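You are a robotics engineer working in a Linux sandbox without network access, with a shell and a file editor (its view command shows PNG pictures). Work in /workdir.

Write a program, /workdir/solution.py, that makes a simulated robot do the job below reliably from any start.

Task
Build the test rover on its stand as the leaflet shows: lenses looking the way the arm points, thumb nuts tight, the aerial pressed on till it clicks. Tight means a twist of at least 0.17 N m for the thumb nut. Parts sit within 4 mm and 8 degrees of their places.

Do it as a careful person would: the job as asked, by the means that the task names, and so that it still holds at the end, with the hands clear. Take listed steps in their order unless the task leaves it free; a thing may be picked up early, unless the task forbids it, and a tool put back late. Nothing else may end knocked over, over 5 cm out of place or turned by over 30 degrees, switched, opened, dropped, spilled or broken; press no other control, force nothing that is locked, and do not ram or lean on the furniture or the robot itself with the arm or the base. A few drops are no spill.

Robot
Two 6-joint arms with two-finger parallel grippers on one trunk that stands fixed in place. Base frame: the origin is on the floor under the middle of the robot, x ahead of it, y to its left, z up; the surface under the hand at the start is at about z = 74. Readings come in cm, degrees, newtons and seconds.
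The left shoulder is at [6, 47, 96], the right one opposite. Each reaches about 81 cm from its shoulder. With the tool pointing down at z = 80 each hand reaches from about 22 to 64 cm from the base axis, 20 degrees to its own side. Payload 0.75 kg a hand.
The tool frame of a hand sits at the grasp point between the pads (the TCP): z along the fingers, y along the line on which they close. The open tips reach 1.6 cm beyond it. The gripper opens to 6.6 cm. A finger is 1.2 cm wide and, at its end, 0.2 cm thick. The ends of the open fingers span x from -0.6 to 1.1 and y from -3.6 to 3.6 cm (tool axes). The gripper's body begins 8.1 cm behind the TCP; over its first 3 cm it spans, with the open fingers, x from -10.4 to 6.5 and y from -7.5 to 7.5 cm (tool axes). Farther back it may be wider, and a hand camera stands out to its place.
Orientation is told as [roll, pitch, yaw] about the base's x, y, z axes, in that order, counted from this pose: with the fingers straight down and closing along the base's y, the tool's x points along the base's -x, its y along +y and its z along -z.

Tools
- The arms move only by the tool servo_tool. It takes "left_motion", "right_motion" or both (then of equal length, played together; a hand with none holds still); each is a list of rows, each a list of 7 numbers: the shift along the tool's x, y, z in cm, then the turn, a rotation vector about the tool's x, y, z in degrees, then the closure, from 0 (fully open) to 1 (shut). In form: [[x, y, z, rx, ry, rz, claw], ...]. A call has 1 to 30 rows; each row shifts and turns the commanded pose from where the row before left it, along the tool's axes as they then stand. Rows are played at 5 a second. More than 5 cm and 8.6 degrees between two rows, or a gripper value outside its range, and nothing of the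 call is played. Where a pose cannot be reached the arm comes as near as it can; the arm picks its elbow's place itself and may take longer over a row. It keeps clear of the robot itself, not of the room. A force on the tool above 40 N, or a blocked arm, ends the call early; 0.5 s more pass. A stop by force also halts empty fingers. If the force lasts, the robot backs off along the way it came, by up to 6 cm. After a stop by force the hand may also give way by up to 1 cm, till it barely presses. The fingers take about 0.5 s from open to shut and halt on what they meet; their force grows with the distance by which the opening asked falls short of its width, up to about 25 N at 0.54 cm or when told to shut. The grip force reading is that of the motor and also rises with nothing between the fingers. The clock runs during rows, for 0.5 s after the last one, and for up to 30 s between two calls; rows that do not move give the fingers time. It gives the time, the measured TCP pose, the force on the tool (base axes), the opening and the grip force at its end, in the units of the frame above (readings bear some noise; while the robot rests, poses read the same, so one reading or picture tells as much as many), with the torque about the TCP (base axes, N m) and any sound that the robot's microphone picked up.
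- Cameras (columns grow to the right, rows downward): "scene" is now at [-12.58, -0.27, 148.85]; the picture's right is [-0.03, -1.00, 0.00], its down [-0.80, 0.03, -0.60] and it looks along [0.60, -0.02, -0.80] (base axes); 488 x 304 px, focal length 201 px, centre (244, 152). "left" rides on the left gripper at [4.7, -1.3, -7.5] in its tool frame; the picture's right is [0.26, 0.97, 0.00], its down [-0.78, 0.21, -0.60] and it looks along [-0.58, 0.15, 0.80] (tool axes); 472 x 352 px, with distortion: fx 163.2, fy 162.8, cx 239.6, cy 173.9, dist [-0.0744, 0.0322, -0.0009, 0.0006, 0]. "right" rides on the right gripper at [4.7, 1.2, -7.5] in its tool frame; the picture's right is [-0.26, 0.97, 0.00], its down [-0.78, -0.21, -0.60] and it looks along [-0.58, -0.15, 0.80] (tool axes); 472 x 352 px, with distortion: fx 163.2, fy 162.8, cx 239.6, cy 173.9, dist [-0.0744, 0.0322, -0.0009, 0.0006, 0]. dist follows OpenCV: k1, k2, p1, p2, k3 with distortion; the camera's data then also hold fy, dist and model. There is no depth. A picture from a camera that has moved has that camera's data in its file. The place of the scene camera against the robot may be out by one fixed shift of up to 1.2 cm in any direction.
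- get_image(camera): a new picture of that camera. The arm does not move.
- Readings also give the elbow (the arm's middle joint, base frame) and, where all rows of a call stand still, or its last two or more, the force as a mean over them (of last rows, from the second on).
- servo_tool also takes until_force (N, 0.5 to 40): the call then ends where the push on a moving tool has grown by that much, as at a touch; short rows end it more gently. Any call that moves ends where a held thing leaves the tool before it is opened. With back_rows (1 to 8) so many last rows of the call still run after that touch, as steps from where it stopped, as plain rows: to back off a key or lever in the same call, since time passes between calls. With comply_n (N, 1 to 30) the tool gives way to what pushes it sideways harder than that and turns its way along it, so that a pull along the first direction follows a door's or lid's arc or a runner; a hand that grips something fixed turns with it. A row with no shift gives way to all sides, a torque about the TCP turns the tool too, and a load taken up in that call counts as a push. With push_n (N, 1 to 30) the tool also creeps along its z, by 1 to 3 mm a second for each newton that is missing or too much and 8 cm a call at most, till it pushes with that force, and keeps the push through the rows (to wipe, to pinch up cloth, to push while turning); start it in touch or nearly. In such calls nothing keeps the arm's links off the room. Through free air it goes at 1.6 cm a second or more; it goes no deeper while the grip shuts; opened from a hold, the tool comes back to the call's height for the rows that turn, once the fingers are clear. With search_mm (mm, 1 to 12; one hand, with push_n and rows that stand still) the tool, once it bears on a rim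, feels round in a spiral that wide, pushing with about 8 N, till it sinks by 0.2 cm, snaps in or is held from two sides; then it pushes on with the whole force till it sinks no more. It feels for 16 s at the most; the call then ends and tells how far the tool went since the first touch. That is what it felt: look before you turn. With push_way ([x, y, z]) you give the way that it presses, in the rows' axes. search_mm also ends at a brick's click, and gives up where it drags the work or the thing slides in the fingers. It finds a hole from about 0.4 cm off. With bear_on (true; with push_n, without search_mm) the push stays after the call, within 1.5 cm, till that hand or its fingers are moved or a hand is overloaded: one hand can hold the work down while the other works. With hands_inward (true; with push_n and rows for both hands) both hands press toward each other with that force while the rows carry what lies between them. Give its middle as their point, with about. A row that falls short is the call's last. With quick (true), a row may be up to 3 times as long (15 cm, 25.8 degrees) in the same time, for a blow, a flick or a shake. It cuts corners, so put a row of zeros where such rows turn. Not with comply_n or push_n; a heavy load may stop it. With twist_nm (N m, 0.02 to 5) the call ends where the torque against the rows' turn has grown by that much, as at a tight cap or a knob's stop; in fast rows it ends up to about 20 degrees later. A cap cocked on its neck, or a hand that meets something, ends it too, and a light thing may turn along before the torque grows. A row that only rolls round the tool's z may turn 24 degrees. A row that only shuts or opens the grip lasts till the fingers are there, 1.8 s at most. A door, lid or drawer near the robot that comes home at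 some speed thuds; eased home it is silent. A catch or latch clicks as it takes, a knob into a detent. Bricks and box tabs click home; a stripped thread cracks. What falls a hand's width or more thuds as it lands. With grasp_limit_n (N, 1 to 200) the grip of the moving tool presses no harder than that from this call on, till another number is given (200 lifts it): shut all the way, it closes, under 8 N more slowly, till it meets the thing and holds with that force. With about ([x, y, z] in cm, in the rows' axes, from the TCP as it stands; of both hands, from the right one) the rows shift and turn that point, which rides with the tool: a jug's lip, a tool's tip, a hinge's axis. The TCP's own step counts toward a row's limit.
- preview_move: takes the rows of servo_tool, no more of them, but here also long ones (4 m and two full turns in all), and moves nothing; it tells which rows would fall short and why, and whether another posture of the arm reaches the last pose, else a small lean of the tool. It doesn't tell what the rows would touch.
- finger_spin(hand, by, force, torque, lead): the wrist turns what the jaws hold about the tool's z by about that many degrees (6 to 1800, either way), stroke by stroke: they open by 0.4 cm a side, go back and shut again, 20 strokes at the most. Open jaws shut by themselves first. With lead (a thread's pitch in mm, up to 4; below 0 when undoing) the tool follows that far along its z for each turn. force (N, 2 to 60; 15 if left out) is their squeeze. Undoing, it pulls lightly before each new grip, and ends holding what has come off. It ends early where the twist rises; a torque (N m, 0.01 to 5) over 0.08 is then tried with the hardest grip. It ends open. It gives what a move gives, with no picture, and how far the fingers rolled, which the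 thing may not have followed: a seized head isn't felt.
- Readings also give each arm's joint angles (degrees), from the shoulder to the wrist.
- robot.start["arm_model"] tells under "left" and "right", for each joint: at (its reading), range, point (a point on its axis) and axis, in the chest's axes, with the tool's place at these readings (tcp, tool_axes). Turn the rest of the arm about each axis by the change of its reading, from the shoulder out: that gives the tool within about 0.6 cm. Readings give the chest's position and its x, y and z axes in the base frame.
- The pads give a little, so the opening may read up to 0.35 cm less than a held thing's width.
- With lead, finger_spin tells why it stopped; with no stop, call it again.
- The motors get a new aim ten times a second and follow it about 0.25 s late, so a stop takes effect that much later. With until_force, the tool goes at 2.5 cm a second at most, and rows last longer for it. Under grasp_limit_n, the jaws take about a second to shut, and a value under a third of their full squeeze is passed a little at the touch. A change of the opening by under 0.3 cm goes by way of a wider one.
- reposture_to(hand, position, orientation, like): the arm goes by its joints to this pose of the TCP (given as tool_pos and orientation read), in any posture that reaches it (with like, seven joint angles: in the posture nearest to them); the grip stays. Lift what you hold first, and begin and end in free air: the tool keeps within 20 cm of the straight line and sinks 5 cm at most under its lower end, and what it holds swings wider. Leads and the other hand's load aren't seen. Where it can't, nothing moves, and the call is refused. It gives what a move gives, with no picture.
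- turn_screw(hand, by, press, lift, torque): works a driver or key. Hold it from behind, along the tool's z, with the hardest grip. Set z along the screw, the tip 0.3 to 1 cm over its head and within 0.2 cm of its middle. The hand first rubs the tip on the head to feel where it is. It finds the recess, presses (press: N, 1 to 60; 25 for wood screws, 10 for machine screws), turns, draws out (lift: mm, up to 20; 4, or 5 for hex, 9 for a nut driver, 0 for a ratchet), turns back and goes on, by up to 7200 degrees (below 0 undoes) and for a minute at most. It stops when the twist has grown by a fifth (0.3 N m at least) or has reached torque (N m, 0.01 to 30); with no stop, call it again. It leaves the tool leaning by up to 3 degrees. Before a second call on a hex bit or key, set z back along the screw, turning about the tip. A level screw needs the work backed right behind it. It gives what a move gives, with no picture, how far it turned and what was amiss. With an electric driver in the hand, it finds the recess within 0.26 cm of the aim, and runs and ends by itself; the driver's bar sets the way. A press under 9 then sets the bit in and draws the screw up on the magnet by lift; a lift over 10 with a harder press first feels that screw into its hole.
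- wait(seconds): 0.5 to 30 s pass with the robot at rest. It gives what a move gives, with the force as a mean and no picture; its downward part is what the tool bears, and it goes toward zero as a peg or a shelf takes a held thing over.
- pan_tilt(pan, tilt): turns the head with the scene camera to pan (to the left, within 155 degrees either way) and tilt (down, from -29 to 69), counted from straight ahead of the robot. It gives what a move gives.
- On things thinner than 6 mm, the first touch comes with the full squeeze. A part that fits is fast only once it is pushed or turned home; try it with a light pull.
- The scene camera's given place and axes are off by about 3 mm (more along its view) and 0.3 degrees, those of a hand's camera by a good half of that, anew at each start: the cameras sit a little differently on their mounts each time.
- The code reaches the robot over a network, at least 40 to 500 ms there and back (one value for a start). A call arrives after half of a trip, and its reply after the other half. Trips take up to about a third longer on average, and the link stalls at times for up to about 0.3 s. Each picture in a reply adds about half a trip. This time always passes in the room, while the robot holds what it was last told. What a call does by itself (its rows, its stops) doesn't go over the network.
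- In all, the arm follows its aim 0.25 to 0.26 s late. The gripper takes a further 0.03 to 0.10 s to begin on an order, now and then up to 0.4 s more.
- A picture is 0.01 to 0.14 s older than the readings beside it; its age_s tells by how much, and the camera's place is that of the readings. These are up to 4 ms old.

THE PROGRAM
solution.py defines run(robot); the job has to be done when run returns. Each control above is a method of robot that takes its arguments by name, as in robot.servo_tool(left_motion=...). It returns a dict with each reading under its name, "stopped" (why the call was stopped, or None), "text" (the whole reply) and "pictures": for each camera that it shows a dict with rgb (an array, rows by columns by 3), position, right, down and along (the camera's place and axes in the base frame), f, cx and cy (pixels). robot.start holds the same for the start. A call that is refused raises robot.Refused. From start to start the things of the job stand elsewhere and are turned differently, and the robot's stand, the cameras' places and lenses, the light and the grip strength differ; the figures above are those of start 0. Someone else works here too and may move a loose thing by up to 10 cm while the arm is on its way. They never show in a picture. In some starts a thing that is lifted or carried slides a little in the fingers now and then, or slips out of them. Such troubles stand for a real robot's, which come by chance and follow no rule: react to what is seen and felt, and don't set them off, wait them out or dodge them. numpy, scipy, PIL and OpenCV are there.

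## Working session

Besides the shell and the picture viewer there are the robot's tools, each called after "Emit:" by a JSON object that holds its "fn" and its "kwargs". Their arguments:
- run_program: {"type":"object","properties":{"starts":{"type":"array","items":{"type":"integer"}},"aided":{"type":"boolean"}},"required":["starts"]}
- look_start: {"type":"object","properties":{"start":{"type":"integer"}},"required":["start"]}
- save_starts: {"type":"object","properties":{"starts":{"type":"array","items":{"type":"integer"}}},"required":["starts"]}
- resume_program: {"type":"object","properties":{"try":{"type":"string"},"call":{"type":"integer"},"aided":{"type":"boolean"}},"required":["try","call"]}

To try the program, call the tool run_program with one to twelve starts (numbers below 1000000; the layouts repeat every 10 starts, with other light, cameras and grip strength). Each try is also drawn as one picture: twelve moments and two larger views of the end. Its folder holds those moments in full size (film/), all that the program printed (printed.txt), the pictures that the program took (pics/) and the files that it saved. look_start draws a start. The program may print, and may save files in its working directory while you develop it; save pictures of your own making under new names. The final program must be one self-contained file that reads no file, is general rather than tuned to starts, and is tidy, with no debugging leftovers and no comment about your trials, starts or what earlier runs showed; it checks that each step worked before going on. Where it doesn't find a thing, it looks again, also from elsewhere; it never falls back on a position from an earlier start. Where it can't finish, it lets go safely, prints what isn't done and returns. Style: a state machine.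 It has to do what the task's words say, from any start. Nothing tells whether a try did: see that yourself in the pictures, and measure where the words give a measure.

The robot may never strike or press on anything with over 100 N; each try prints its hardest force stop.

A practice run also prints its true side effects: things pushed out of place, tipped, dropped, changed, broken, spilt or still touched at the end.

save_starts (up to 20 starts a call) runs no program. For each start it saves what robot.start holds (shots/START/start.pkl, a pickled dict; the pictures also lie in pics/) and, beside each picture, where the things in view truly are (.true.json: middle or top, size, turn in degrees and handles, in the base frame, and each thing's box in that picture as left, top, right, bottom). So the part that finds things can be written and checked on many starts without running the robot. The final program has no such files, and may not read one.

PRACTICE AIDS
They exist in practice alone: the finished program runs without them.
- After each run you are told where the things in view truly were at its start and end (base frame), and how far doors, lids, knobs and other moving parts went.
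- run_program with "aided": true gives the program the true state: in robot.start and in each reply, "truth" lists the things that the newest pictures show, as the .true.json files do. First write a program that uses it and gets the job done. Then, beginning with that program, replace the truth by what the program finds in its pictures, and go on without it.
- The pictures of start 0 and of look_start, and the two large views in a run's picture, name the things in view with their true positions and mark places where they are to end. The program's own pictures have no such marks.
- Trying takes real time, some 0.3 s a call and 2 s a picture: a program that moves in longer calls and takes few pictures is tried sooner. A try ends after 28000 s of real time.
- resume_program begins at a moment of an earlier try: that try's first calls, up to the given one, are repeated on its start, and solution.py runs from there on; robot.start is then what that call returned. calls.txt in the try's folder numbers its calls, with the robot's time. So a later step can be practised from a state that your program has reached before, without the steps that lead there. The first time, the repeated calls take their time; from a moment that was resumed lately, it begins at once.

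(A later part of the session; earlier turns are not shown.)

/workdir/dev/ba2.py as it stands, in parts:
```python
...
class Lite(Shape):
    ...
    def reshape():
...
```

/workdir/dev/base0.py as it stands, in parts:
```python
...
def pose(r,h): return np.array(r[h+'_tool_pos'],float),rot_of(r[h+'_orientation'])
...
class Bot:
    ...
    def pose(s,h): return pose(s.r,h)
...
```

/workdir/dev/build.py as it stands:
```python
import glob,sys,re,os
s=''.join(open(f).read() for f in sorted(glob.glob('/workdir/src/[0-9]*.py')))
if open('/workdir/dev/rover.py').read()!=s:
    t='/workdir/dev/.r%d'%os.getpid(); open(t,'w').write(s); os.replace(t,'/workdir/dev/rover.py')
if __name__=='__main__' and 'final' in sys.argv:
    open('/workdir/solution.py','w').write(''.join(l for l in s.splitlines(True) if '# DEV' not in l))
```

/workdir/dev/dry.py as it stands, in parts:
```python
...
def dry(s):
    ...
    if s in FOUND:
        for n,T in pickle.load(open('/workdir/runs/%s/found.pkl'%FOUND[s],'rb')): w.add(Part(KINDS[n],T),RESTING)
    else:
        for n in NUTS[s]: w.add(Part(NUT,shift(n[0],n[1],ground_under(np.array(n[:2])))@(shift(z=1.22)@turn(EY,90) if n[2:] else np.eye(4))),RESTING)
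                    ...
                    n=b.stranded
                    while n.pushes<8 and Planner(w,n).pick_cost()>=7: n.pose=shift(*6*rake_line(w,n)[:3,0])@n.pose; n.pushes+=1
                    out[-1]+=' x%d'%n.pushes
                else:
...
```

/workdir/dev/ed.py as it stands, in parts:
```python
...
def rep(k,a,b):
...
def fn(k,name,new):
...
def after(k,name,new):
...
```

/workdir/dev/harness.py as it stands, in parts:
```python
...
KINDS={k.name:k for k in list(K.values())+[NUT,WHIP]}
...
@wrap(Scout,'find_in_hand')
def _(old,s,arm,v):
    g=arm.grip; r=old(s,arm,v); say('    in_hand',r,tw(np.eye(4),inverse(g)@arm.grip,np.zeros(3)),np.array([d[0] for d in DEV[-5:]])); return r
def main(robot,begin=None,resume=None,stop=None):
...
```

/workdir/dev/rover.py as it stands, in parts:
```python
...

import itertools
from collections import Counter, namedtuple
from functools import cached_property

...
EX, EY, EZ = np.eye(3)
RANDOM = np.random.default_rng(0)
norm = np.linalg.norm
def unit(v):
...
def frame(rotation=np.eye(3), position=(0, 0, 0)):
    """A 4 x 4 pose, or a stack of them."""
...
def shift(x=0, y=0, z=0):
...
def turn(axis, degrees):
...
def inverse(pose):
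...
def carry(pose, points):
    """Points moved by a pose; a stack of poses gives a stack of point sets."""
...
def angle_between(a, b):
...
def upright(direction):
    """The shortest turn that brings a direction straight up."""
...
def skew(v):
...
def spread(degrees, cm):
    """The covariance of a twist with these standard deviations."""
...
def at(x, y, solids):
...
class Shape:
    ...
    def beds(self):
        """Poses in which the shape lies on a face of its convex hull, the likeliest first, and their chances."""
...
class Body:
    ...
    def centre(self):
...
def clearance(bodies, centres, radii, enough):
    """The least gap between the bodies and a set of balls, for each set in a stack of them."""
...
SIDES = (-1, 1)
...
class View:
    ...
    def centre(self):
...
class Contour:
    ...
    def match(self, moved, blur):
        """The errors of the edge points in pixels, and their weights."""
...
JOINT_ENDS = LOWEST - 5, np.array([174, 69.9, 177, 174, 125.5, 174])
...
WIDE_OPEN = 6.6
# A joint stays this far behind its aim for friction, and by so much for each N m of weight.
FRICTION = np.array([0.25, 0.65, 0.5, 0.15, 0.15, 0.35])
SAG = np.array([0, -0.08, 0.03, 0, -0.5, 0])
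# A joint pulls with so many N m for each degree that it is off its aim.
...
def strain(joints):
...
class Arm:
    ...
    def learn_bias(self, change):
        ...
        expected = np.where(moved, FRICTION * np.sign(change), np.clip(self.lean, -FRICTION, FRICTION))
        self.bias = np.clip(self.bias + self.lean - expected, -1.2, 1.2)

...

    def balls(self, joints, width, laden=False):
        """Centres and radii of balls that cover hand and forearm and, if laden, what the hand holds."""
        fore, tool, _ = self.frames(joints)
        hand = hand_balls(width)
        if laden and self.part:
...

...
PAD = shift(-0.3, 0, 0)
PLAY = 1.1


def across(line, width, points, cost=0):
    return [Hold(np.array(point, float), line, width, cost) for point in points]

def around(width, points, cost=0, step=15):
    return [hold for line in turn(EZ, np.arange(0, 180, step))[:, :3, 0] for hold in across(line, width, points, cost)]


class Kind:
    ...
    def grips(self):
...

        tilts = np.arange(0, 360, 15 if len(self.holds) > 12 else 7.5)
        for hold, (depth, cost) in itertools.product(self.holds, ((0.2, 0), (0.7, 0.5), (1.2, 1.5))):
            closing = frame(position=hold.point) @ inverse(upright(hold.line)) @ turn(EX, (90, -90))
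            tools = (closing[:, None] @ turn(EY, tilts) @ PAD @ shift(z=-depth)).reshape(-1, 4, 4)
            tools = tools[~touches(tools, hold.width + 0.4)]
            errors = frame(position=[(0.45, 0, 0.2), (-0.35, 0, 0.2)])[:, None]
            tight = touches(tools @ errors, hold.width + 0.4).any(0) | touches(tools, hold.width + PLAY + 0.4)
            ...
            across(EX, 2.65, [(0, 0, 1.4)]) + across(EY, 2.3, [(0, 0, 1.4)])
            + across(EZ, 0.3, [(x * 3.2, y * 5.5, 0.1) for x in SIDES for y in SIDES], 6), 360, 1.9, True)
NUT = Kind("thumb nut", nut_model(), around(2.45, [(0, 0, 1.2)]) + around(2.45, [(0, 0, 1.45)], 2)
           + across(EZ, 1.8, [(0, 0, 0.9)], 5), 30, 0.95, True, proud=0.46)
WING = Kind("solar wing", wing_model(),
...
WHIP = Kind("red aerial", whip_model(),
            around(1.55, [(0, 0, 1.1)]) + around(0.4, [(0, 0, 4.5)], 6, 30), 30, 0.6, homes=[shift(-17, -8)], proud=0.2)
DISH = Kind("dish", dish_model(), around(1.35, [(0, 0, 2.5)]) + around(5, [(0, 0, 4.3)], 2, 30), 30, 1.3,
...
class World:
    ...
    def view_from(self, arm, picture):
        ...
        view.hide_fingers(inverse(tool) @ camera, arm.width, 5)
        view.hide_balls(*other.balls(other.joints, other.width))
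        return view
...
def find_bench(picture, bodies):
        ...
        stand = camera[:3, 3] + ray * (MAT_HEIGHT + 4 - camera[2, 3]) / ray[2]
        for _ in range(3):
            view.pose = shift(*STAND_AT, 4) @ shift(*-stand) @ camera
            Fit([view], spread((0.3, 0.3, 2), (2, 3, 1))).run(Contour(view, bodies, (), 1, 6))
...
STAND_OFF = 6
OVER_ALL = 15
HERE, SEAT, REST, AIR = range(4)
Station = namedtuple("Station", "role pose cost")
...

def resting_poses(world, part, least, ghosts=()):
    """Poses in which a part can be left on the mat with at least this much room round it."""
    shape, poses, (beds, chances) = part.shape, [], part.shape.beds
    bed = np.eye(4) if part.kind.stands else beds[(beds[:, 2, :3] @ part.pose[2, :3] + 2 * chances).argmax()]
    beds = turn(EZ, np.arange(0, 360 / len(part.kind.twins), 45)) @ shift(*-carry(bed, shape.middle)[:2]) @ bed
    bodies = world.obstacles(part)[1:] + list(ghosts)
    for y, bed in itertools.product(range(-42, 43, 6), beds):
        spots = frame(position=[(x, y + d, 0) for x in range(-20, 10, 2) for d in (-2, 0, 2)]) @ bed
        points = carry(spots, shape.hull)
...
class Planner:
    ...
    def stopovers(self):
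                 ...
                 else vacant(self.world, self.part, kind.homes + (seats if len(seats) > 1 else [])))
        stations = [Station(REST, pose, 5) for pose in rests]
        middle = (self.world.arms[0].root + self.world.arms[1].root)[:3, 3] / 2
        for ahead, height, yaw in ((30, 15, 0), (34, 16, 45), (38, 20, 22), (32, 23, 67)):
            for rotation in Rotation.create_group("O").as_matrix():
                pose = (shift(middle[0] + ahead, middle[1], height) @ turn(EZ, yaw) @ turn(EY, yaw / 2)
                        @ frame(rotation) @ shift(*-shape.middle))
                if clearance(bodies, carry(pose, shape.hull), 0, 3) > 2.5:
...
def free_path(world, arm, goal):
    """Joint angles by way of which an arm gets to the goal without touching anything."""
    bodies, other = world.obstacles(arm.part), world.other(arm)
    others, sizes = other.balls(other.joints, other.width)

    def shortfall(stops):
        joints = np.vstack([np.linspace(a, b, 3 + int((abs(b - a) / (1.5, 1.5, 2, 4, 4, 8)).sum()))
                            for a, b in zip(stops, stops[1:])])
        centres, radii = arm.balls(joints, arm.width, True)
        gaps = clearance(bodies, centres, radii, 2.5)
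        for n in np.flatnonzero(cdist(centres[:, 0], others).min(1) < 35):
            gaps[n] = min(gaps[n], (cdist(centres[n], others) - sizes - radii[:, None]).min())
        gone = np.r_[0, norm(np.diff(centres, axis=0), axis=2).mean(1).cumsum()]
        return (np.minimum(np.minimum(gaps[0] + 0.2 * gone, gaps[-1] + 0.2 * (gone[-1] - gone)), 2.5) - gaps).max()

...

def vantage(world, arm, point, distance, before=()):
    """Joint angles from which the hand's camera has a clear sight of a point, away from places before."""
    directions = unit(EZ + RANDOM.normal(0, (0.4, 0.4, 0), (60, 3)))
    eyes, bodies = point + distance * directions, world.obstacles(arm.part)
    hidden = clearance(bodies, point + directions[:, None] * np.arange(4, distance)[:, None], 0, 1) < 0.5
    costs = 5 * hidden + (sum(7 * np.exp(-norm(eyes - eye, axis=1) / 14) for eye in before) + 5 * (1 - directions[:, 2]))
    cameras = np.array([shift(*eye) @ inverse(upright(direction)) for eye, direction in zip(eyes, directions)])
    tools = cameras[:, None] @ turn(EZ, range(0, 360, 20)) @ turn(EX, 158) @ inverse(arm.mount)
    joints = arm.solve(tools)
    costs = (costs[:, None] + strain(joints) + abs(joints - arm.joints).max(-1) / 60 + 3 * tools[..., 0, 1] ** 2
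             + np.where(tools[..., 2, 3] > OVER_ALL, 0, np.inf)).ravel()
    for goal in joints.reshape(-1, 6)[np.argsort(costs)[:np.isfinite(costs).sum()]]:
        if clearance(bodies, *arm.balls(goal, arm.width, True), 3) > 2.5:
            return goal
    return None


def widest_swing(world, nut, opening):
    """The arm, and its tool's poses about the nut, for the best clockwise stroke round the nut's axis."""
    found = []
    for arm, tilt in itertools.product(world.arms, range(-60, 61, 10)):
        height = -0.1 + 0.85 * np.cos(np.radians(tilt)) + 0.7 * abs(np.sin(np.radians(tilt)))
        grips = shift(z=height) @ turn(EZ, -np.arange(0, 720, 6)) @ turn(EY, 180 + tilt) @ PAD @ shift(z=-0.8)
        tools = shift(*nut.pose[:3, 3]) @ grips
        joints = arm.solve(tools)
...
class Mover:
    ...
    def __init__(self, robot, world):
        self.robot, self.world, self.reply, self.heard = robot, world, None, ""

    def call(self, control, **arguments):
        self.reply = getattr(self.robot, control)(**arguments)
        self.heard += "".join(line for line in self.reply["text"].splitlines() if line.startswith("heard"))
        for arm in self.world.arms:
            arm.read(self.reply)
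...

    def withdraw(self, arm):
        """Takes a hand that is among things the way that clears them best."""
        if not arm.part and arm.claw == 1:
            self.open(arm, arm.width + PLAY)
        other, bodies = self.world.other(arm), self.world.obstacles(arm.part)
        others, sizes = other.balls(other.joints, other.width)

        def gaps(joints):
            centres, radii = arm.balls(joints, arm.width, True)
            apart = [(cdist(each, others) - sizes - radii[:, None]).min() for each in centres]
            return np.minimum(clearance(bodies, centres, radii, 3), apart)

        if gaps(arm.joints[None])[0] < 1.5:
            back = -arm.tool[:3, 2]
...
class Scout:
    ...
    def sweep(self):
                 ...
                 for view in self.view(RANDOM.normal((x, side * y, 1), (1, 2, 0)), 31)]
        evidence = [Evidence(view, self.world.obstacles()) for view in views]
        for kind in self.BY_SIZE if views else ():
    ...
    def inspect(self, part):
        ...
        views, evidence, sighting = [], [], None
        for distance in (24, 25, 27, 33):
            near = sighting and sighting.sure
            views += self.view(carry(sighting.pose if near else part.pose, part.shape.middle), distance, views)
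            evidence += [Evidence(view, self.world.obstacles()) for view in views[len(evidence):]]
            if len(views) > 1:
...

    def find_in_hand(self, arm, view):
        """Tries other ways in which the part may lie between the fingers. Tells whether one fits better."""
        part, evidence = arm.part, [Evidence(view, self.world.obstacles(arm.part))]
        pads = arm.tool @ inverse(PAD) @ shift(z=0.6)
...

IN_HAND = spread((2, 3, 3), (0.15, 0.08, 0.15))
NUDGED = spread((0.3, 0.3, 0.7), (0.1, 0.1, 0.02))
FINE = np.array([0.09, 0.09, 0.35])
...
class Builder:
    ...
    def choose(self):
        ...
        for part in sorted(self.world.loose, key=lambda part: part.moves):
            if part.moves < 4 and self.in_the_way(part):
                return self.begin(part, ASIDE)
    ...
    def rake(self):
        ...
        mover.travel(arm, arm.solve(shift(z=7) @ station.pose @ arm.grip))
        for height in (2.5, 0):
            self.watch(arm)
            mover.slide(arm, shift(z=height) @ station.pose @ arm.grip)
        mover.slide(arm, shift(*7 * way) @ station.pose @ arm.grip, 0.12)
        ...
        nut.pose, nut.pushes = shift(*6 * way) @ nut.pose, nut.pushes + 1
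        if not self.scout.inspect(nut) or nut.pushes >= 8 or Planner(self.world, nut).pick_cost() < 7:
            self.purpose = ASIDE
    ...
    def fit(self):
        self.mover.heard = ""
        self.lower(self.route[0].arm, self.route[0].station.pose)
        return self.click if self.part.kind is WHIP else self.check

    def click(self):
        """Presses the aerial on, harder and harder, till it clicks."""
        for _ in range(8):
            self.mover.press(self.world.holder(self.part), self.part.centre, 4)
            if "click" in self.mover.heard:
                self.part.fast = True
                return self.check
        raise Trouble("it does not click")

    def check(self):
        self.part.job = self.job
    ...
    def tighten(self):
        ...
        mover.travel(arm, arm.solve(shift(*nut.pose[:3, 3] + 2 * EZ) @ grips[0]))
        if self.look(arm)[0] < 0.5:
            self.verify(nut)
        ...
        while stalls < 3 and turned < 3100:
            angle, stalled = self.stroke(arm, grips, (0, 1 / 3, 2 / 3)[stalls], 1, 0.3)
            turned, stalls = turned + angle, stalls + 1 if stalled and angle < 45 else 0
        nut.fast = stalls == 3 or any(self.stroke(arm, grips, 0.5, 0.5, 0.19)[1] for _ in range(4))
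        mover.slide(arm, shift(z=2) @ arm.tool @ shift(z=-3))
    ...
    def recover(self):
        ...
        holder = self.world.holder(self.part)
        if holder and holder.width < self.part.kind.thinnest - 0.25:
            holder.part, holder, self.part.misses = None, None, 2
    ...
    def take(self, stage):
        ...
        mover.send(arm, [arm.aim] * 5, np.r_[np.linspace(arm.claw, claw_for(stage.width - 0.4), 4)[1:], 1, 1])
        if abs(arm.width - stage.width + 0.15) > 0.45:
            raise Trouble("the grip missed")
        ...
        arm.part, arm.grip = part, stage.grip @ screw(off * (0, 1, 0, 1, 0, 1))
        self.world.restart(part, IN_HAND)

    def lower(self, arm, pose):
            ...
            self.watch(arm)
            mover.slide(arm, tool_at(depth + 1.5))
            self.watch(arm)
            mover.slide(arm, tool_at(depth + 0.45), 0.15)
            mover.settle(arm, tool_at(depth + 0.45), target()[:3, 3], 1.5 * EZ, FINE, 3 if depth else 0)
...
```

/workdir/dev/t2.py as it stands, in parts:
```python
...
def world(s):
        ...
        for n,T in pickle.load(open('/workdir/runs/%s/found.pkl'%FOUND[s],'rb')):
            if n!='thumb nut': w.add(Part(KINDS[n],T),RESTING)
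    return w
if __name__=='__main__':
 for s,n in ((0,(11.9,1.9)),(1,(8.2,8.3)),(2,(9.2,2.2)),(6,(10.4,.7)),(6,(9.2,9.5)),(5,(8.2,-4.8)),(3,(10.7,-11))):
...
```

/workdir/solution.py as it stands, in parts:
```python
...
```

```bash
cd /workdir/dev; ./lg 027s0 124 176 170 | grep -E "look|route|in_hand|TROU|HAND|FIT|settle"; ./lg 027s9 509 571 150 | grep -E "route|TROU|HAND|FIT|wiggle|press"
```

```text
124 look 45 right .86 cam .1 .04
124 route 31.1 (0.7s) [('right', 2.85, 'AIR', 'tilt 75'), ('left', 1.8, 'AIR', 'tilt 84'), ('right', 1.8, 'SEAT', 'tilt 30')]
127 look 46 right .91 cam .2 .10 .94/131 moved [-.4 -.8 .3 -0. -.08 .14] est-true [-.01 -.03 .14] yaw -42/121 tilt 90/90
129 look 47 right .91 cam .1 .04 .88/147 moved [0. -.4 -.2 -.01 .01 -0.] est-true [-.03 -.02 .13] yaw -30/121 tilt 91/90
130 settle r err [-0. -.4 0. .04 -0. .05] F[1 1 2] M[-.05 .06 .01] 
133 look 48 right .93 cam .1 .03 .95/97 moved [.4 1. .3 -.02 .11 -.07] est-true [-.05 .02 .07] yaw -13/52 tilt 90/90
133 route 26.9 (0.7s) [('right', 2.81, 'AIR', 'tilt 74'), ('left', 1.8, 'AIR', 'tilt 84'), ('right', 1.8, 'SEAT', 'tilt 30')]
133 HAND_OVER coring arm (10.53, 0)
135 look 49 right .67 cam .3 .17 .99/3 moved [.6 .4 -1.4 -.01 .07 .16] est-true [.04 -.14 .09] yaw 111/112 tilt 78/78
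135 in_hand False [0. 0. 0. 0. 0. 0.] [.6 .49 .16 .04 .11]
138 look 50 left .75 cam .3 .24 .89/20 moved [-0. -.3 .6 -.11 .01 0.] est-true [-.06 -.13 .04] yaw 111/112 tilt 78/78
140 look 51 left .78 cam .1 .06 .94/22 moved [-.7 .8 0. .18 .12 .02] est-true [.11 -.02 .12] yaw 111/112 tilt 77/78
142 settle l err [-.1 .1 -0. -.02 -.03 -.12] F[4 -3 1] M[.03 0. .06] 
147 look 52 left .81 cam .2 .10 .74/28 moved [-3. -1.8 2.1 .15 -.06 .1] est-true [.09 .14 .15] yaw 113/113 tilt 78/78
147 in_hand False [0. 0. 0. 0. 0. 0.] [.26 .52 .24 .35 .3]
147 route 10.2 (0.2s) [('left', 1.66, 'AIR', 'tilt 87'), ('right', 1.8, 'SEAT', 'tilt 30')]
147 HAND_OVER coring arm (10.53, 0)
149 look 53 left .68 cam .2 .24 .61/18 moved [.3 -.3 .5 -.24 -.1 .01] est-true [-.02 .02 .08] yaw 46/48 tilt 90/89
149 in_hand False [0. 0. 0. 0. 0. 0.] [.39 .65 .21 .22 .2]
153 look 54 right .69 cam .2 .15 .86/4 moved [.1 .2 -.4 -.01 -.03 .05] est-true [.02 -.04 .04] yaw 44/47 tilt 90/89
155 look 55 right .64 cam .2 .06 .86/3 moved [.2 1. -.3 .06 -0. .03] est-true [.11 -.04 .07] yaw 42/47 tilt 91/89
156 settle r err [0. .1 .2 -.01 .05 -.05] F[-6 -5 3] M[.01 -.05 .1] 
161 look 56 right .88 cam .1 .01 .72/3 moved [-.2 -1.1 -1.7 -.02 -.12 -.01] est-true [.13 -.1 .05] yaw 42/47 tilt 91/89
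161 in_hand False [0. 0. 0. 0. 0. 0.] [.34 .36 .15 .18 0.]
161 route .3 (0.0s) [('right', 1.66, 'SEAT', 'tilt 28')]
161 FIT coring arm (10.53, 0)
164 look 57 right .86 cam .3 .09 .97/46 moved [-1. 1.2 -2.1 .1 .02 -.05] est-true [.15 .08 .06] yaw -2/0 tilt 2/4
166 look 58 right .88 cam .1 .07 .99/44 moved [-.1 .2 -.3 -.02 -.04 -.05] est-true [.07 .06 .05] yaw -1/1 tilt 0/3
169 settle r err [.1 -.2 .1 .02 -0. .16] F[1 0 1] M[.02 .12 0.] seat[.1 -.2 .1 0. -.01 2.51]
173 look 59 right .89 cam .1 .06 .45/45 moved [.4 -3.8 -.4 -.01 .03 -.01] est-true [.18 -.44 .32] yaw -1/3 tilt 4/30
173 in_hand True [-.7 30.2 2.7 -.34 -.05 .18] [.5 .66 .21 .38 .25]
174 look 60 right .92 cam .0 .02 .94/50 moved [.3 .1 .1 -.03 -.01 -.08] est-true [.01 0. .01] yaw 3/3 tilt 30/30
174 TROUBLE it has turned in the fingers in ['fit', 'lower', 'watch']
176 look 61 right .87 cam .2 .06 .94/52 moved [-.1 .2 -.3 .04 -.02 -0.] est-true [.04 0. .01] yaw 3/4 tilt 30/30
176 route 24.1 (0.4s) [('right', 1.66, 'AIR', 'tilt 66'), ('left', 1.8, 'AIR', 'tilt 112'), ('right', 1.8, 'SEAT', 'tilt 30')]
176 HAND_OVER coring arm (10.53, 0)
509 route 29.5 (0.4s) [('right', 3.0, 'AIR', 'tilt 30'), ('left', .2, 'AIR', 'tilt 90'), ('right', 3.0, 'SEAT', 'tilt 45')]
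520 route 27.5 (0.3s) [('right', 2.89, 'AIR', 'tilt 30'), ('left', .2, 'AIR', 'tilt 90'), ('right', 3.0, 'SEAT', 'tilt 45')]
520 HAND_OVER solar wing (0, 5.38)
533 route 12.4 (0.2s) [('left', .11, 'AIR', 'tilt 90'), ('right', 3.0, 'SEAT', 'tilt 45')]
533 HAND_OVER solar wing (0, 5.38)
545 route 1.1 (0.0s) [('right', 2.89, 'SEAT', 'tilt 45')]
545 FIT solar wing (0, 5.38)
556 wiggle (0.3,) F[4 3 5] M[-.07 .12 -.03] seat[.4 -.9 .4 .13 .16 1.38]
566 press 2 F[-4 -1 8] M[-.13 .24 0.] seat[0. -.3 -.3 .01 0. -0.]
571 route 5.2 (0.0s) [('right', 3.0, 'SEAT', 'tilt 15')]
```

```bash
cd /workdir/dev; cat > /tmp/e.py <<'E'
from ed import *
rep(50,"SAG = np.array([0, -0.08, 0.03, 0, -0.5, 0])","SAG = np.array([0, -0.15, -0.15, 0, -0.6, 0])")
rep(50,"FRICTION = np.array([0.25, 0.65, 0.5, 0.15, 0.15, 0.35])","FRICTION = np.array([0.3, 0.72, 0.45, 0.2, 0.12, 0.35])\nMOST_BIAS = np.array([1.2, 1.8, 2.8, 1.2, 1.6, 1.2])")
rep(50,"self.bias + self.lean - expected, -1.2, 1.2)","self.bias + self.lean - expected, -MOST_BIAS, MOST_BIAS)")
# holds
rep(55,'''def around(width, points, cost=0, step=15):
    return [hold for line in turn(EZ, np.arange(0, 180, step))[:, :3, 0] for hold in across(line, width, points, cost)]
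''','''def around(width, points, cost=0, step=15, slant=0):
    lines = (turn(EZ, np.arange(0, 360 if slant else 180, step)) @ turn(EY, slant))[:, :3, 0]
    return [hold for line in lines for hold in across(line, width, points, cost)]
''')
rep(55,'''        tilts = np.arange(0, 360, 15 if len(self.holds) > 12 else 7.5)
        for hold, (depth, cost) in itertools.product(self.holds, ((0.2, 0), (0.7, 0.5), (1.2, 1.5))):
''','''        for hold, (depth, cost) in itertools.product(self.holds, ((0.2, 0), (0.7, 0.5), (1.2, 1.5))):
            if hold.cost == LAST_RESORT and depth < 1:
                continue
            tilts = np.arange(0, 360, 7.5 if len(self.holds) <= 12 or hold.cost in (0, LAST_RESORT) else 15)
''')
rep(55,"PLAY = 1.1\n","PLAY = 1.1\n# The cost of a hold with the very tips, for where there is no room for any other.\nLAST_RESORT = 5.5\n")
rep(55,'''           + across(EZ, 1.8, [(0, 0, 0.9)], 5), 30, 0.95, True, proud=0.46)''','''           + around(2.5, [(0, 0, 1.45)], LAST_RESORT, slant=15) + across(EZ, 1.8, [(0, 0, 0.9)], 5),
           30, 0.95, True, proud=0.46)''')
rep(55,"30, 0.6, homes=[shift(-17, -8)], proud=0.2)","30, 0.65, homes=[shift(-17, -8)], proud=0.25)")
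# room
after(60,'World.obstacles','''
    def room(self, arm, joints, enough, other_at=None):
        """The least gap round an arm and its load, for each set of joint angles."""
        other, (centres, radii) = self.other(arm), arm.balls(joints, True)
        others, sizes = other.balls(other.joints if other_at is None else other_at)
        gaps = clearance(self.obstacles(arm.part), centres, radii, enough)
        for n in np.flatnonzero(cdist(centres[:, 0], others).min(1) < 35):
            gaps[n] = min(gaps[n], (cdist(centres[n], others) - sizes - radii[:, None]).min())
        return gaps
''')
rep(60,"other.balls(other.joints, other.width))","other.balls(other.joints))")
rep(50,"def balls(self, joints, width, laden=False):","def balls(self, joints, laden=False):")
rep(50,"hand = hand_balls(width)","hand = hand_balls(self.width)")
after(50,'Arm.sway','''
    def slack(self):
        """The doubt of a held part's pose, in the tool's axes: it may slide, and turn about the pads."""
        gearing = np.eye(6)
        gearing[3:, :3] = skew((0.3, 0, 0.7) - carry(inverse(self.grip), self.part.shape.middle))
        return gearing @ spread((2, 3, 3), (0.14, 0.07, 0.14)) @ gearing.T
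''')
rep(70,'''    bodies, other = world.obstacles(arm.part), world.other(arm)
    others, sizes = other.balls(other.joints, other.width)

''','')
rep(70,'''        centres, radii = arm.balls(joints, arm.width, True)
        gaps = clearance(bodies, centres, radii, 2.5)
        for n in np.flatnonzero(cdist(centres[:, 0], others).min(1) < 35):
            gaps[n] = min(gaps[n], (cdist(centres[n], others) - sizes - radii[:, None]).min())
        gone = np.r_[0, norm(np.diff(centres, axis=0), axis=2).mean(1).cumsum()]
''','''        gaps = world.room(arm, joints, 2.5)
        gone = np.r_[0, norm(np.diff(arm.balls(joints, True)[0], axis=0), axis=2).mean(1).cumsum()]
''')
fn(70,'vantage','''
def vantage(world, arm, point, distance, before=()):
    """Joint angles from which the hand's camera has a clear sight of a point, away from places before.

    The other arm is taken to make room, unless it holds something.
    """
    directions = unit(EZ + RANDOM.normal(0, (0.4, 0.4, 0), (120, 3)) * RANDOM.choice((1, 3), (120, 1)))
    eyes, rays = point + distance * directions, point + directions[:, None] * np.c_[3:int(distance)]
    other = world.other(arm)
    other_at = other.joints if other.part else PARKED
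    others, sizes = other.balls(other_at)
    hidden = ((clearance(world.obstacles(arm.part, other.part), rays, 0, 1) < 0.5)
              | [(cdist(ray, others) - sizes).min() < 1 for ray in rays])
    costs = 5 * hidden + (sum(7 * np.exp(-norm(eyes - eye, axis=1) / 14) for eye in before) + 5 * (1 - directions[:, 2]))
    cameras = np.array([shift(*eye) @ inverse(upright(direction)) for eye, direction in zip(eyes, directions)])
    tools = cameras[:, None] @ turn(EZ, range(0, 360, 20)) @ turn(EX, 158) @ inverse(arm.mount)
    joints = arm.solve(tools)
    costs = (costs[:, None] + strain(joints) + abs(joints - arm.joints).max(-1) / 60 + 3 * tools[..., 0, 1] ** 2
             + np.where(tools[..., 2, 3] > distance / 2, 0, np.inf)).ravel()
    for goal in joints.reshape(-1, 6)[np.argsort(costs)[:np.isfinite(costs).sum()]]:
        if world.room(arm, goal[None], 3, other_at)[0] > 2.5:
            return goal
    return None
''')
rep(70,"OVER_ALL = 15\n","")
fn(75,'Mover.withdraw','''
    def withdraw(self, arm):
        """Takes a hand that is among things the way that clears them best."""
        if not arm.part and arm.claw == 1:
            self.open(arm, arm.width + PLAY)
        if self.world.room(arm, arm.joints[None], 3)[0] < 1.5:
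            back = -arm.tool[:3, 2]
            ways = unit([EZ, back, EZ + back] if arm.part else [back, EZ + back, EZ])
            paths = np.clip(arm.solve(frame(position=ways[:, None] * np.c_[:6]) @ arm.tool), *JOINT_ENDS)
            merits = [self.world.room(arm, path, 3).mean() - 0.2 * n - abs(path - arm.joints).max() / 100
                      for n, path in enumerate(paths)]
            self.trace(arm, [paths[np.argmax(merits)]], 0.3)
''')
rep(75,'self.robot, self.world, self.reply, self.heard = robot, world, None, ""','self.robot, self.world, self.reply, self.clicked = robot, world, None, False')
rep(75,'''        self.heard += "".join(line for line in self.reply["text"].splitlines() if line.startswith("heard"))
''','''        for sound in re.findall("snap|click|pop", " ".join(re.findall("heard:.*", self.reply["text"]))):
            self.clicked = sound != "pop"
''')
rep(10,"import itertools\n","import itertools\nimport re\n")
fn(78,'Scout.view','''
    def view(self, point, distance, before=(), arms=None):
        """A list with the contour of one new view of a point, or an empty one."""
        def effort(arm):
            return norm(arm.root[:3, 3] - point) + 0.3 * norm(arm.tool[:3, 3] - point)

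        for arm in sorted(arms or self.world.arms, key=effort):
            goal = vantage(self.world, arm, point, distance, [contour.view.centre for contour in before])
            if goal is not None:
                if not self.world.other(arm).part:
                    self.mover.park(self.world.other(arm))
                self.mover.travel(arm, goal)
                if not arm.part:
                    self.mover.open(arm, WIDE_OPEN)
                return list(filter(None, [self.mover.look(arm)]))
        return []
''')
rep(78,"evidence = [Evidence(view, self.world.obstacles()) for view in views]","evidence = [Evidence(seen.view, self.world.obstacles()) for seen in views]")
rep(78,"evidence += [Evidence(view, self.world.obstacles()) for view in views[len(evidence):]]","evidence += [Evidence(seen.view, self.world.obstacles()) for seen in views[len(evidence):]]")
rep(78,"for distance in (24, 25, 27, 33):","for distance in (18, 16, 17, 30) if part.kind is NUT else (24, 25, 27, 33):")
# builder
rep(80,"IN_HAND = spread((2, 3, 3), (0.15, 0.08, 0.15))\n","")
rep(80,"self.world.restart(part, IN_HAND)","self.world.restart(part, arm.slack())")
fn(80,'Builder.look','''
    def backing(self, contour):
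        """How well a picture bears out the part's pose."""
        backing, count = contour.backing(self.part) if contour else (0, 99)
        return (backing * count + 0.6 * 8) / (count + 8)

    def look(self, arm):
        return self.backing(self.mover.look(arm))
''')
fn(80,'Builder.watch','''
    def watch(self, arm, aside=False):
        """Looks at what the hand holds, which may have slid or swung in the fingers; also with the other hand."""
        before = arm.grip
        self.world.loosen([self.part], arm.slack() / 4)
        seen = list(filter(None, [self.mover.look(arm)]))
        for distance in (17, 22, 28) if aside else ():
            if len(seen) < 2:
                seen += self.scout.view(self.part.pose[:3, 3], distance, seen, [self.world.other(arm)])
        seen = [contour for contour in seen if contour.backing(self.part)[1] > 10]
        if seen and min(map(self.backing, seen)) < 0.72 and self.scout.find_in_hand(arm, seen):
            self.world.restart(self.part, arm.slack())
            for eye in self.world.arms if aside else [arm]:
                self.look(eye)
        if aside:
            self.mover.park(self.world.other(arm))
        if angle_between(before, arm.grip) > 12:
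            raise Trouble("it has turned in the fingers")
''')
rep(78,"def find_in_hand(self, arm, view):","def find_in_hand(self, arm, views):")
rep(78,"[Evidence(view, self.world.obstacles(arm.part))]","[Evidence(seen.view, self.world.obstacles(arm.part)) for seen in views]")
s=open(path(80)).read().replace("self.look(arm)[0]","self.look(arm)"); open(path(80),'w').write(s)
rep(80,'''            mover.slide(arm, tool_at(depth + 1.5))
            self.watch(arm)
''','''            mover.slide(arm, tool_at(depth + 1.5))
            self.watch(arm, depth and (attempt or not kind.stands or kind is HEAD))
''')
rep(80,'''        for _ in range(3):
            self.watch(arm)''','''        for attempt in range(3):
            self.watch(arm)''')
rep(80,'''        self.mover.heard = ""
''','')
fn(80,'Builder.click','''
    def click(self):
        """Presses the aerial on, harder and harder, till it clicks."""
        for _ in range(7):
            self.mover.press(self.world.holder(self.part), self.part.centre, 3)
            if self.mover.clicked:
                self.part.fast = True
                return self.check
        raise Trouble("it does not click")
''')
rep(80,"(0, 1 / 3, 2 / 3)[stalls], 1, 0.3)","(0, 1 / 3, 2 / 3)[stalls], 1, 0.21)")
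rep(80,"self.stroke(arm, grips, 0.5, 0.5, 0.19)","self.stroke(arm, grips, 0.5, 0.5, 0.17)")
rep(80,"stalls + 1 if stalled and angle < 45 else 0","(stalls + 1 if angle < 60 else 1) if stalled else 0")
rep(80,'''        for height in (2.5, 0):
            self.watch(arm)
''','''        for height in (2.5, 0):
            self.watch(arm, height and not nut.pushes)
''')
# stopovers
rep(70,'''def resting_poses(world, part, least, ghosts=()):''','''def resting_poses(world, part, least, ghosts=(), lying=False):''')
rep(70,"bed = np.eye(4) if part.kind.stands else beds[","bed = np.eye(4) if part.kind.stands and not lying else beds[")
rep(70,"np.arange(0, 360 / len(part.kind.twins), 45)","np.arange(0, 360 / len(part.kind.twins) if bed[2, 2] == 1 else 360, 45)")
rep(70,'''        stations = [Station(REST, pose, 5) for pose in rests]
''','''        stations = [Station(REST, pose, 5) for pose in rests]
        if kind.stands and self.part.pose[2, 2] < 0.7:
            stations += [Station(REST, pose, 7) for pose in resting_poses(self.world, self.part, 2.5, lying=True)]
        if kind is NUT:
            return stations
''')
rep('harness',"def _(old,s,arm,v):\n    g=arm.grip","def _(old,s,arm,v):\n    g=arm.grip")
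E
./py /tmp/e.py; ./py build.py; grep -n "\.balls(" ../src/*.py | cut -c1-140; cat > t4.py <<'E'
from t2 import *
for k in KINDS.values(): t=time.time(); print(k.name,len(k.grips[0]),'%.1f'%(time.time()-t),end='; ')
print()
for s,n in ((0,(11.9,1.9)),(1,(8.2,8.3)),(2,(9.2,2.2)),(6,(10.4,.7)),(6,(9.2,9.5)),(5,(8.2,-4.8)),(8,(7.8,12))):
    w=world(s); p=Part(NUT,shift(*n)); o=[]
    for i in range(5):
        o.append('%s %.1f'%(p.centre[:2].round(),Planner(w,p).pick_cost())); p.pose=shift(*3*rake_line(w,p)[:3,0])@p.pose
    print(s,*o)
E
./py t4.py
```

```text
../src/60_world.py:102:        other, (centres, radii) = self.other(arm), arm.balls(joints, True)
../src/60_world.py:103:        others, sizes = other.balls(other.joints if other_at is None else other_at)
../src/60_world.py:131:        view.hide_balls(*other.balls(other.joints))
../src/70_plan.py:225:        gone = np.r_[0, norm(np.diff(arm.balls(joints, True)[0], axis=0), axis=2).mean(1).cumsum()]
../src/70_plan.py:252:    others, sizes = other.balls(other_at)
chassis 300 0.3; wheel leg 928 0.1; battery 1460 0.1; computer 1964 0.1; deck 62 0.1; solar wing 872 0.2; mast 2060 0.1; camera head 1026 0.1; dish 2160 0.2; coring arm 950 0.1; thumb nut 6624 0.3; red aerial 4080 0.2; 
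0 [12.  2.] 12.6 [12. -1.] 4.6 [12. -4.] 2.4 [12. -7.] 2.3 [ 11. -10.] 2.1
1 [8. 8.] inf [ 9. 11.] inf [ 9. 14.] inf [10. 17.] inf [11. 20.] inf
2 [9. 2.] inf [ 9. -1.] inf [10. -4.] inf [10. -7.] 15.6 [ 10. -10.] 2.8
6 [10.  1.] inf [10. -2.] 16.6 [11. -5.] 8.4 [11. -8.] 3.5 [ 11. -11.] 2.3
6 [ 9. 10.] 12.2 [10. 12.] 3.3 [10. 15.] 2.7 [10. 18.] 5.9 [11. 21.] inf
5 [ 8. -5.] 5.7 [ 9. -8.] 7.3 [  9. -11.] 2.0 [ 10. -14.] 2.0 [ 10. -17.] 2.0
8 [ 8. 12.] 4.0 [ 9. 15.] 2.3 [10. 18.] 4.2 [11. 21.] inf [11. 23.] inf
```

```bash
cd /workdir/dev; cat > /tmp/e.py <<'E'
from ed import *
after(60,'World.ghost','''
    def ghosts_before(self, kind):
        """What has yet to go onto the rover before it is this kind's turn."""
        steps = itertools.takewhile(lambda step: all(job.kind is not kind for job in step), self.open_steps())
        return [self.ghost(job) for step in steps for job in step]
''')
fn(70,'rake_line','')
fn(70,'Planner.pick_cost','')
after(70,'Planner','''
def pick_cost(world, part, pose):
    """The cost of taking a part from a pose when its turn has come."""
    ghosts, planner = world.ghosts_before(part.kind), Planner(world, Part(part.kind, pose))
    gone = [other for other in world.loose if any(other.kind is ghost.kind for ghost in ghosts)]
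    planner.bodies = world.obstacles(part, *gone) + ghosts
    planner.check(0)
    return (planner.costs[0] + planner.grip_costs).min()


def in_the_way(world, part):
    """Whether a loose part would hinder the steps before its own, or be shut in by them."""
    gap = clearance(world.ghosts_before(part.kind), carry(part.pose, part.shape.edges), 0, 6)
    return gap < 0.6 or gap < 6 and pick_cost(world, part, part.pose) > 11


def rake_line(world, nut):
    """A frame just behind a nut at the back of the stand. Its x leads to the nearest place that a hand gets at."""
    x, y, z = nut.centre
    places = [(np.clip(x, 9.5, 10) if z > 0.5 else x, y + side * far) for far in range(4, 32, 3) for side in SIDES]
    to_x, to_y = next((place for place in places if abs(place[1]) < 24
                       and pick_cost(world, nut, shift(place[0] - x, place[1] - y) @ nut.pose) < 8), (10, -22))
    return shift(x, y, max(z - 0.3, 0.3)) @ turn(EZ, np.degrees(np.arctan2(to_y - y, to_x - x))) @ shift(-2.8)
''')
fn(80,'Builder.in_the_way','')
rep(80,"self.in_the_way(part)","in_the_way(self.world, part)")
rep(80,"Planner(self.world, nut).pick_cost() < 7","pick_cost(self.world, nut, nut.pose) < 9")
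rep('dry',"Planner(w,n).pick_cost()>=7","pick_cost(w,n,n.pose)>=9")
rep('dry',"out[-1]+=' x%d'%n.pushes","out[-1]+=' x%d%s'%(n.pushes,n.centre[:2].round())")
rep('dry',"""'rb')): w.add(Part(KINDS[n],T),RESTING)
    else:""","""'rb')):
            if n!='thumb nut': w.add(Part(KINDS[n],T),RESTING)
    if 1:""")
E
./py /tmp/e.py; ./py build.py; time (./py dry.py 1 2 3 > /tmp/a.txt & ./py dry.py 0 6 8 9 >/tmp/b.txt; wait); cat /tmp/a.txt /tmp/b.txt
```

```text
1 *dish r15@-17,-1, RAKE mast l45 x1[ 9. 14.], chassis l23, leg l15_>r69^>l95^>r45(37), leg l52, leg l38, leg l30, leg l30, leg l22, battery r46^>l30(22), computer r38, arm l33^>r30(19), TROUBLE deck [  4. -34.   1.], TROUBLE deck [  4. -34.   1.], nut l45, nut l30, wing r59^>l53^>r90^>l52(48), wing r38, aerial l15, dish l30, mast l45, head l23_>l52
2 *head r8@8,-18, RAKE mast r60 x4[  9. -22.], chassis l38, leg l95^>r30^>l48^>r45(44), leg l15_>l30, leg l38_>l45, leg l52, leg r45, leg l23, battery r38, computer r22, arm r90^>l44^>r8(32), deck r30, TROUBLE thumb nut [-22.  20.   0.], TROUBLE thumb nut [-22.  20.   0.], nut r30, wing r30^>l90^>r45(29), wing r15, dish r45, aerial r23, mast r30, head r38
3 *computer r8@6,-18, *head r8@-18,-26, *nut r30@-18,-34, chassis l15, leg l30^>r30(15), leg l45, leg l37, leg l38, leg l22, leg l15, battery r30, computer r15, TROUBLE coring arm [-21. -12.   1.], TROUBLE coring arm [-21. -12.   1.], deck r30, nut l75, nut r15, wing r38, wing r15, dish l45, aerial l22, mast l37, head r22
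0 *battery r22@-18,-44, *nut r33@-16,4, *nut r30@8,-18, chassis r30, leg l30_>l53^>r45_>r30(41), leg l80^>r90^>l48^>r37(43), leg l52, leg r0, leg l45, MISSING wheel leg, computer r8, battery r15, arm r75^>l83^>r37(30), deck r15, nut r23, nut r15, wing r22, wing r0, dish r30, aerial r15, mast r30, head r0
6 *head l15@-10,20, RAKE mast l45 x3[ 10. -17.], *nut l27@-16,4, chassis l15, leg l48^>r37(16), leg l45, leg l37, leg l38, leg l23, leg l15, battery r22, computer r22, arm r75^>l44^>r8(32), deck r30, nut l15, nut r22, wing r38, wing r15, dish r45, aerial l22, mast l38, head r52
8 *battery r22@-18,-42, *dish l15@-17,-1, chassis l15, leg l15, leg l45_>r37(18), leg l53, leg l45, leg l38, leg l22, computer r15, battery r30, TROUBLE coring arm [-25. -29.  -0.], TROUBLE coring arm [-25. -29.  -0.], deck r30, nut l30, MISSING thumb nut, wing r38, wing r15, aerial l15, mast l37, dish l30, head r22
9 *head r15@6,-18, chassis l38, leg l30_>r84^>l95^>r38(31), leg l52_>r52(41), leg l52, leg l60, leg l37, leg l22, battery r38, computer r22, arm r22, deck r30, nut l15_>r15, nut l30, wing r30^>l90^>r45(30), wing r22, dish r45, mast r30, aerial r30, head r22_>r23
real	2m20.200s
user	4m1.749s
sys	0m4.117s
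```

```bash
cd /workdir/dev; cat >> dry.py <<'E'
def upto(s,kind):
    import t2
    w=t2.world(s)
    for g,job in zip(w.ghosts_before(kind),w.open_jobs()):
        p=next((p for p in w.loose if p.kind is g.kind),None)
        if p is None: w.add(g,RESTING); p=g
        p.pose=g.pose; p.job=job; p.fast=True
    return w
def show(r): return '%.1f '%r[0]+'>'.join('%s%.0f%s w%.1f'%(x.arm.side[0],np.degrees(np.arccos(np.clip(-(x.station.pose@x.grip)[2,2],-1,1))),' _^'[x.station.role-1].strip(),x.width) for x in r[1])
E
cat > t4.py <<'E'
from dry import *
w=upto(1,DECK); p=next(p for p in w.loose if p.kind is DECK)
P=Planner(w,p,[w.seat(LEAFLET[4][0])]); print(show(P.route())); P.check(1)
print(Counter(P.widths),Counter(s.role for s in P.stations))
for i in (0,1):
    for a in (0,1): print(i,a,[(float(P.widths[g]),(P.grips[g][:2,2]*10).round().tolist(),round(float(P.costs[i,a,g]+P.grip_costs[g]))) for g in np.flatnonzero(np.isfinite(P.costs[i,a]))][::3])
E
./py t4.py
```

```text
inf 
Counter({np.float64(2.65): 34, np.float64(2.3): 28}) Counter({3: 60, 2: 10, 0: 1, 1: 1})
0 0 []
0 1 [(2.65, [0.0, -0.0], 7), (2.65, [0.0, 4.0], 5), (2.65, [0.0, 8.0], 11), (2.65, [0.0, 5.0], 7), (2.65, [0.0, 1.0], 2), (2.3, [1.0, 0.0], 2), (2.3, [-3.0, 0.0], 2), (2.3, [-6.0, 0.0], 5), (2.3, [1.0, 0.0], 2), (2.3, [-6.0, 0.0], 7), (2.3, [-3.0, 0.0], 3)]
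1 0 [(2.65, [0.0, 5.0], 7), (2.65, [-0.0, 8.0], 6), (2.65, [0.0, 7.0], 7), (2.3, [8.0, 0.0], 7), (2.3, [6.0, 0.0], 6)]
1 1 [(2.65, [-0.0, 8.0], 17)]
```

```bash
cd /workdir/dev; cat > /tmp/e.py <<'E'
from ed import *
rep(55,"across(EZ, 0.3, [(x * 3.2, y * 5.5, 0.1) for x in SIDES for y in SIDES], 6)","across(EZ, 0.35, [(x * 3.6, y * 5.7, 0.19) for x in SIDES for y in SIDES], 6)")
rep(80,"if abs(arm.width - stage.width + 0.15) > 0.45:","if not max(stage.width - 0.6, 0.03) < arm.width < stage.width + 0.3:")
rep(80,"holder.width < self.part.kind.thinnest - 0.25","holder.width < max(self.part.kind.thinnest - 0.35, 0.03)")
rep(70,"for x in range(-20, 10, 2)","for x in range(-20, 10 if abs(y) > 26 else 3, 2)")
E
./py /tmp/e.py; ./py build.py; ./py t4.py; cat > t4.py <<'E'
from dry import *
w=upto(1,DECK); p=next(p for p in w.loose if p.kind is DECK)
print([(q.name,q.centre[:2].round()) for q in w.loose])
for l in (1.5,.7): print([tuple(T[:2,3].round().astype(int).tolist()) for T in resting_poses(w,p,l)])
E
./py t4.py
```

```text
32.1 r74^ w2.3>l90 w0.3
Counter({np.float64(0.35): 380, np.float64(2.65): 34, np.float64(2.3): 28}) Counter({3: 60, 2: 8, 0: 1, 1: 1})
0 0 []
0 1 [(2.65, [0.0, -0.0], 7), (2.65, [0.0, 4.0], 5), (2.65, [0.0, 8.0], 11), (2.65, [0.0, 5.0], 7), (2.65, [0.0, 1.0], 2), (2.3, [1.0, 0.0], 2), (2.3, [-3.0, 0.0], 2), (2.3, [-6.0, 0.0], 5), (2.3, [1.0, 0.0], 2), (2.3, [-6.0, 0.0], 7), (2.3, [-3.0, 0.0], 3)]
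1 0 [(2.65, [0.0, 5.0], 7), (2.65, [-0.0, 8.0], 6), (2.65, [0.0, 7.0], 7), (2.3, [8.0, 0.0], 7), (2.3, [6.0, 0.0], 6), (0.35, [0.0, 10.0], 16)]
1 1 [(2.65, [-0.0, 8.0], 17)]
[('deck', array([  4., -34.])), ('solar wing', array([ -9., -25.])), ('solar wing', array([ -9., -39.])), ('dish', array([-12.,  -5.])), ('mast', array([-17.,  16.])), ('red aerial', array([-17.,  -8.])), ('camera head', array([-10.,  13.]))]
[(4, -34), (4, -34), (4, -32), (4, -32), (-14, 32), (-14, 32), (-14, 34), (-14, 34)]
[(4, -34), (4, -34), (4, -32), (4, -32), (-14, 32), (-14, 32), (-14, 34), (-14, 34)]
```

```bash
cd /workdir/runs; for d in 01[5-9]_* 02*; do echo "$d $(grep -a ' END' $d/printed.txt | cut -c1-40) $(stat -c %y $d/printed.txt | cut -c12-19) $(stat -c %y $d/solution.py | cut -c12-19)"; done; cd ../dev; cat > t4.py <<'E'
import re,collections,sys,glob
for r in sys.argv[1:]:
  c=collections.defaultdict(lambda:[0,0,0]); st=collections.defaultdict(lambda:[0,0]); p=(0,0); cur='x'
  for l in open(glob.glob('/workdir/runs/%s*start%s/printed.txt'%tuple(r.split('s')))[0]):
    m=re.match(r'\[(\d+) (\d+)s (\d+)s\] +(\S+)',l)
    if m:
        t=int(m[2]),int(m[3]); k=m[4]; c[k][0]+=1; c[k][1]+=t[0]-p[0]; c[k][2]+=t[1]-p[1]; st[cur][0]+=t[0]-p[0]; st[cur][1]+=t[1]-p[1]; p=t
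        if k in 'SURVEY CHOOSE INSPECT PLAN PICK HAND_OVER SET_DOWN RAKE FIT TIGHTEN CHECK RECOVER'.split(): cur=k
  print(r,{k:v for k,v in c.items() if v[2]>25}); print(dict(st))
E
./py t4.py 027s9 027s4
```

```text
015_start1 [223 337s 421s] END cpu 18 02:57:13 02:50:10
015_start2 [183 302s 339s] END cpu 16 02:55:52 02:50:11
016_start1 [170 164s 115s] END cpu 2 03:01:27 02:59:30
017_start0 [22 28s 28s] END cpu 2 03:08:10 03:07:41
017_start1 [22 31s 31s] END cpu 3 03:08:07 03:07:35
017_start2 [22 30s 34s] END cpu 2 03:07:33 03:06:58
017_start3 [22 38s 36s] END cpu 3 03:08:17 03:07:40
017_start4 [22 33s 36s] END cpu 2 03:07:34 03:06:57
017_start5 [22 33s 53s] END cpu 2 03:08:59 03:08:05
017_start6 [22 32s 34s] END cpu 2 03:07:35 03:06:59
017_start7 [22 27s 33s] END cpu 2 03:07:33 03:06:59
017_start8 [22 30s 30s] END cpu 2 03:08:12 03:07:41
017_start9 [22 32s 33s] END cpu 3 03:08:38 03:08:04
018_start10 [24 26s 25s] END cpu 3 03:11:29 03:11:02
018_start14 [24 35s 27s] END cpu 3 03:11:51 03:11:23
018_start15 [24 26s 26s] END cpu 3 03:11:28 03:11:01
018_start16 [24 26s 25s] END cpu 3 03:11:29 03:11:02
018_start19 [24 26s 25s] END cpu 2 03:11:30 03:11:03
019_start11 [192 396s 507s] END cpu 34 03:26:22 03:17:53
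019_start12 [165 306s 308s] END cpu 32 03:23:03 03:17:54
020_start0 [7 58s 65s] END cpu 3 03:37:49 03:36:43
021_start0 [45 72s 84s] END cpu 3 03:41:16 03:39:50
021_start7 [89 137s 137s] END cpu 8 03:42:07 03:39:49
022_start0 [176 324s 426s] END cpu 58 03:51:30 03:44:23
022_start7 [272 436s 582s] END cpu 62 03:54:05 03:44:22
023_start0 [283 547s 717s] END cpu 3 04:09:30 03:57:31
024_start0 [236 647s 523s] END cpu 1 04:20:03 04:11:18
025_start0 [325 680s 507s] END cpu 19 04:31:24 04:22:55
026_start0 [27 37s 29s] END cpu 1 04:36:09 04:35:39
027_start0 [553 1077s 1526s] END cpu 122 05:22:25 04:56:57
027_start4 [694 1355s 1863s] END cpu 105 05:28:02 04:56:57
027_start9 [728 1494s 2175s] END cpu 75 05:33:12 04:56:56
027s9 {'look': [138, 13, 127], 'travel': [78, 384, 233], 'admit': [27, 0, 45], 'slide': [107, 268, 224], 'settle': [70, 438, 680], 'press': [26, 30, 63], 'stroke': [45, 236, 592], 'STOPPED': [11, 40, 89], 'TROUBLE': [9, 59, 62], 'wiggle': [4, 17, 26]}
{'x': [0, 0], 'SURVEY': [31, 60], 'CHOOSE': [18, 21], 'INSPECT': [92, 63], 'PLAN': [0, 6], 'PICK': [175, 133], 'FIT': [341, 387], 'CHECK': [46, 49], 'SET_DOWN': [18, 18], 'TIGHTEN': [718, 1381], 'RECOVER': [9, 19], 'HAND_OVER': [46, 38]}
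027s4 {'look': [155, 20, 148], 'travel': [78, 397, 246], 'admit': [30, 0, 55], 'slide': [119, 264, 217], 'settle': [59, 278, 270], 'press': [66, 74, 120], 'stroke': [29, 223, 550], 'STOPPED': [15, 72, 183], 'TEXT': [16, 15, 35]}
{'x': [0, 0], 'SURVEY': [35, 63], 'CHOOSE': [11, 11], 'INSPECT': [121, 100], 'PLAN': [0, 12], 'PICK': [167, 131], 'SET_DOWN': [34, 31], 'FIT': [331, 420], 'CHECK': [42, 46], 'HAND_OVER': [48, 45], 'TIGHTEN': [552, 974], 'RECOVER': [14, 30]}
```

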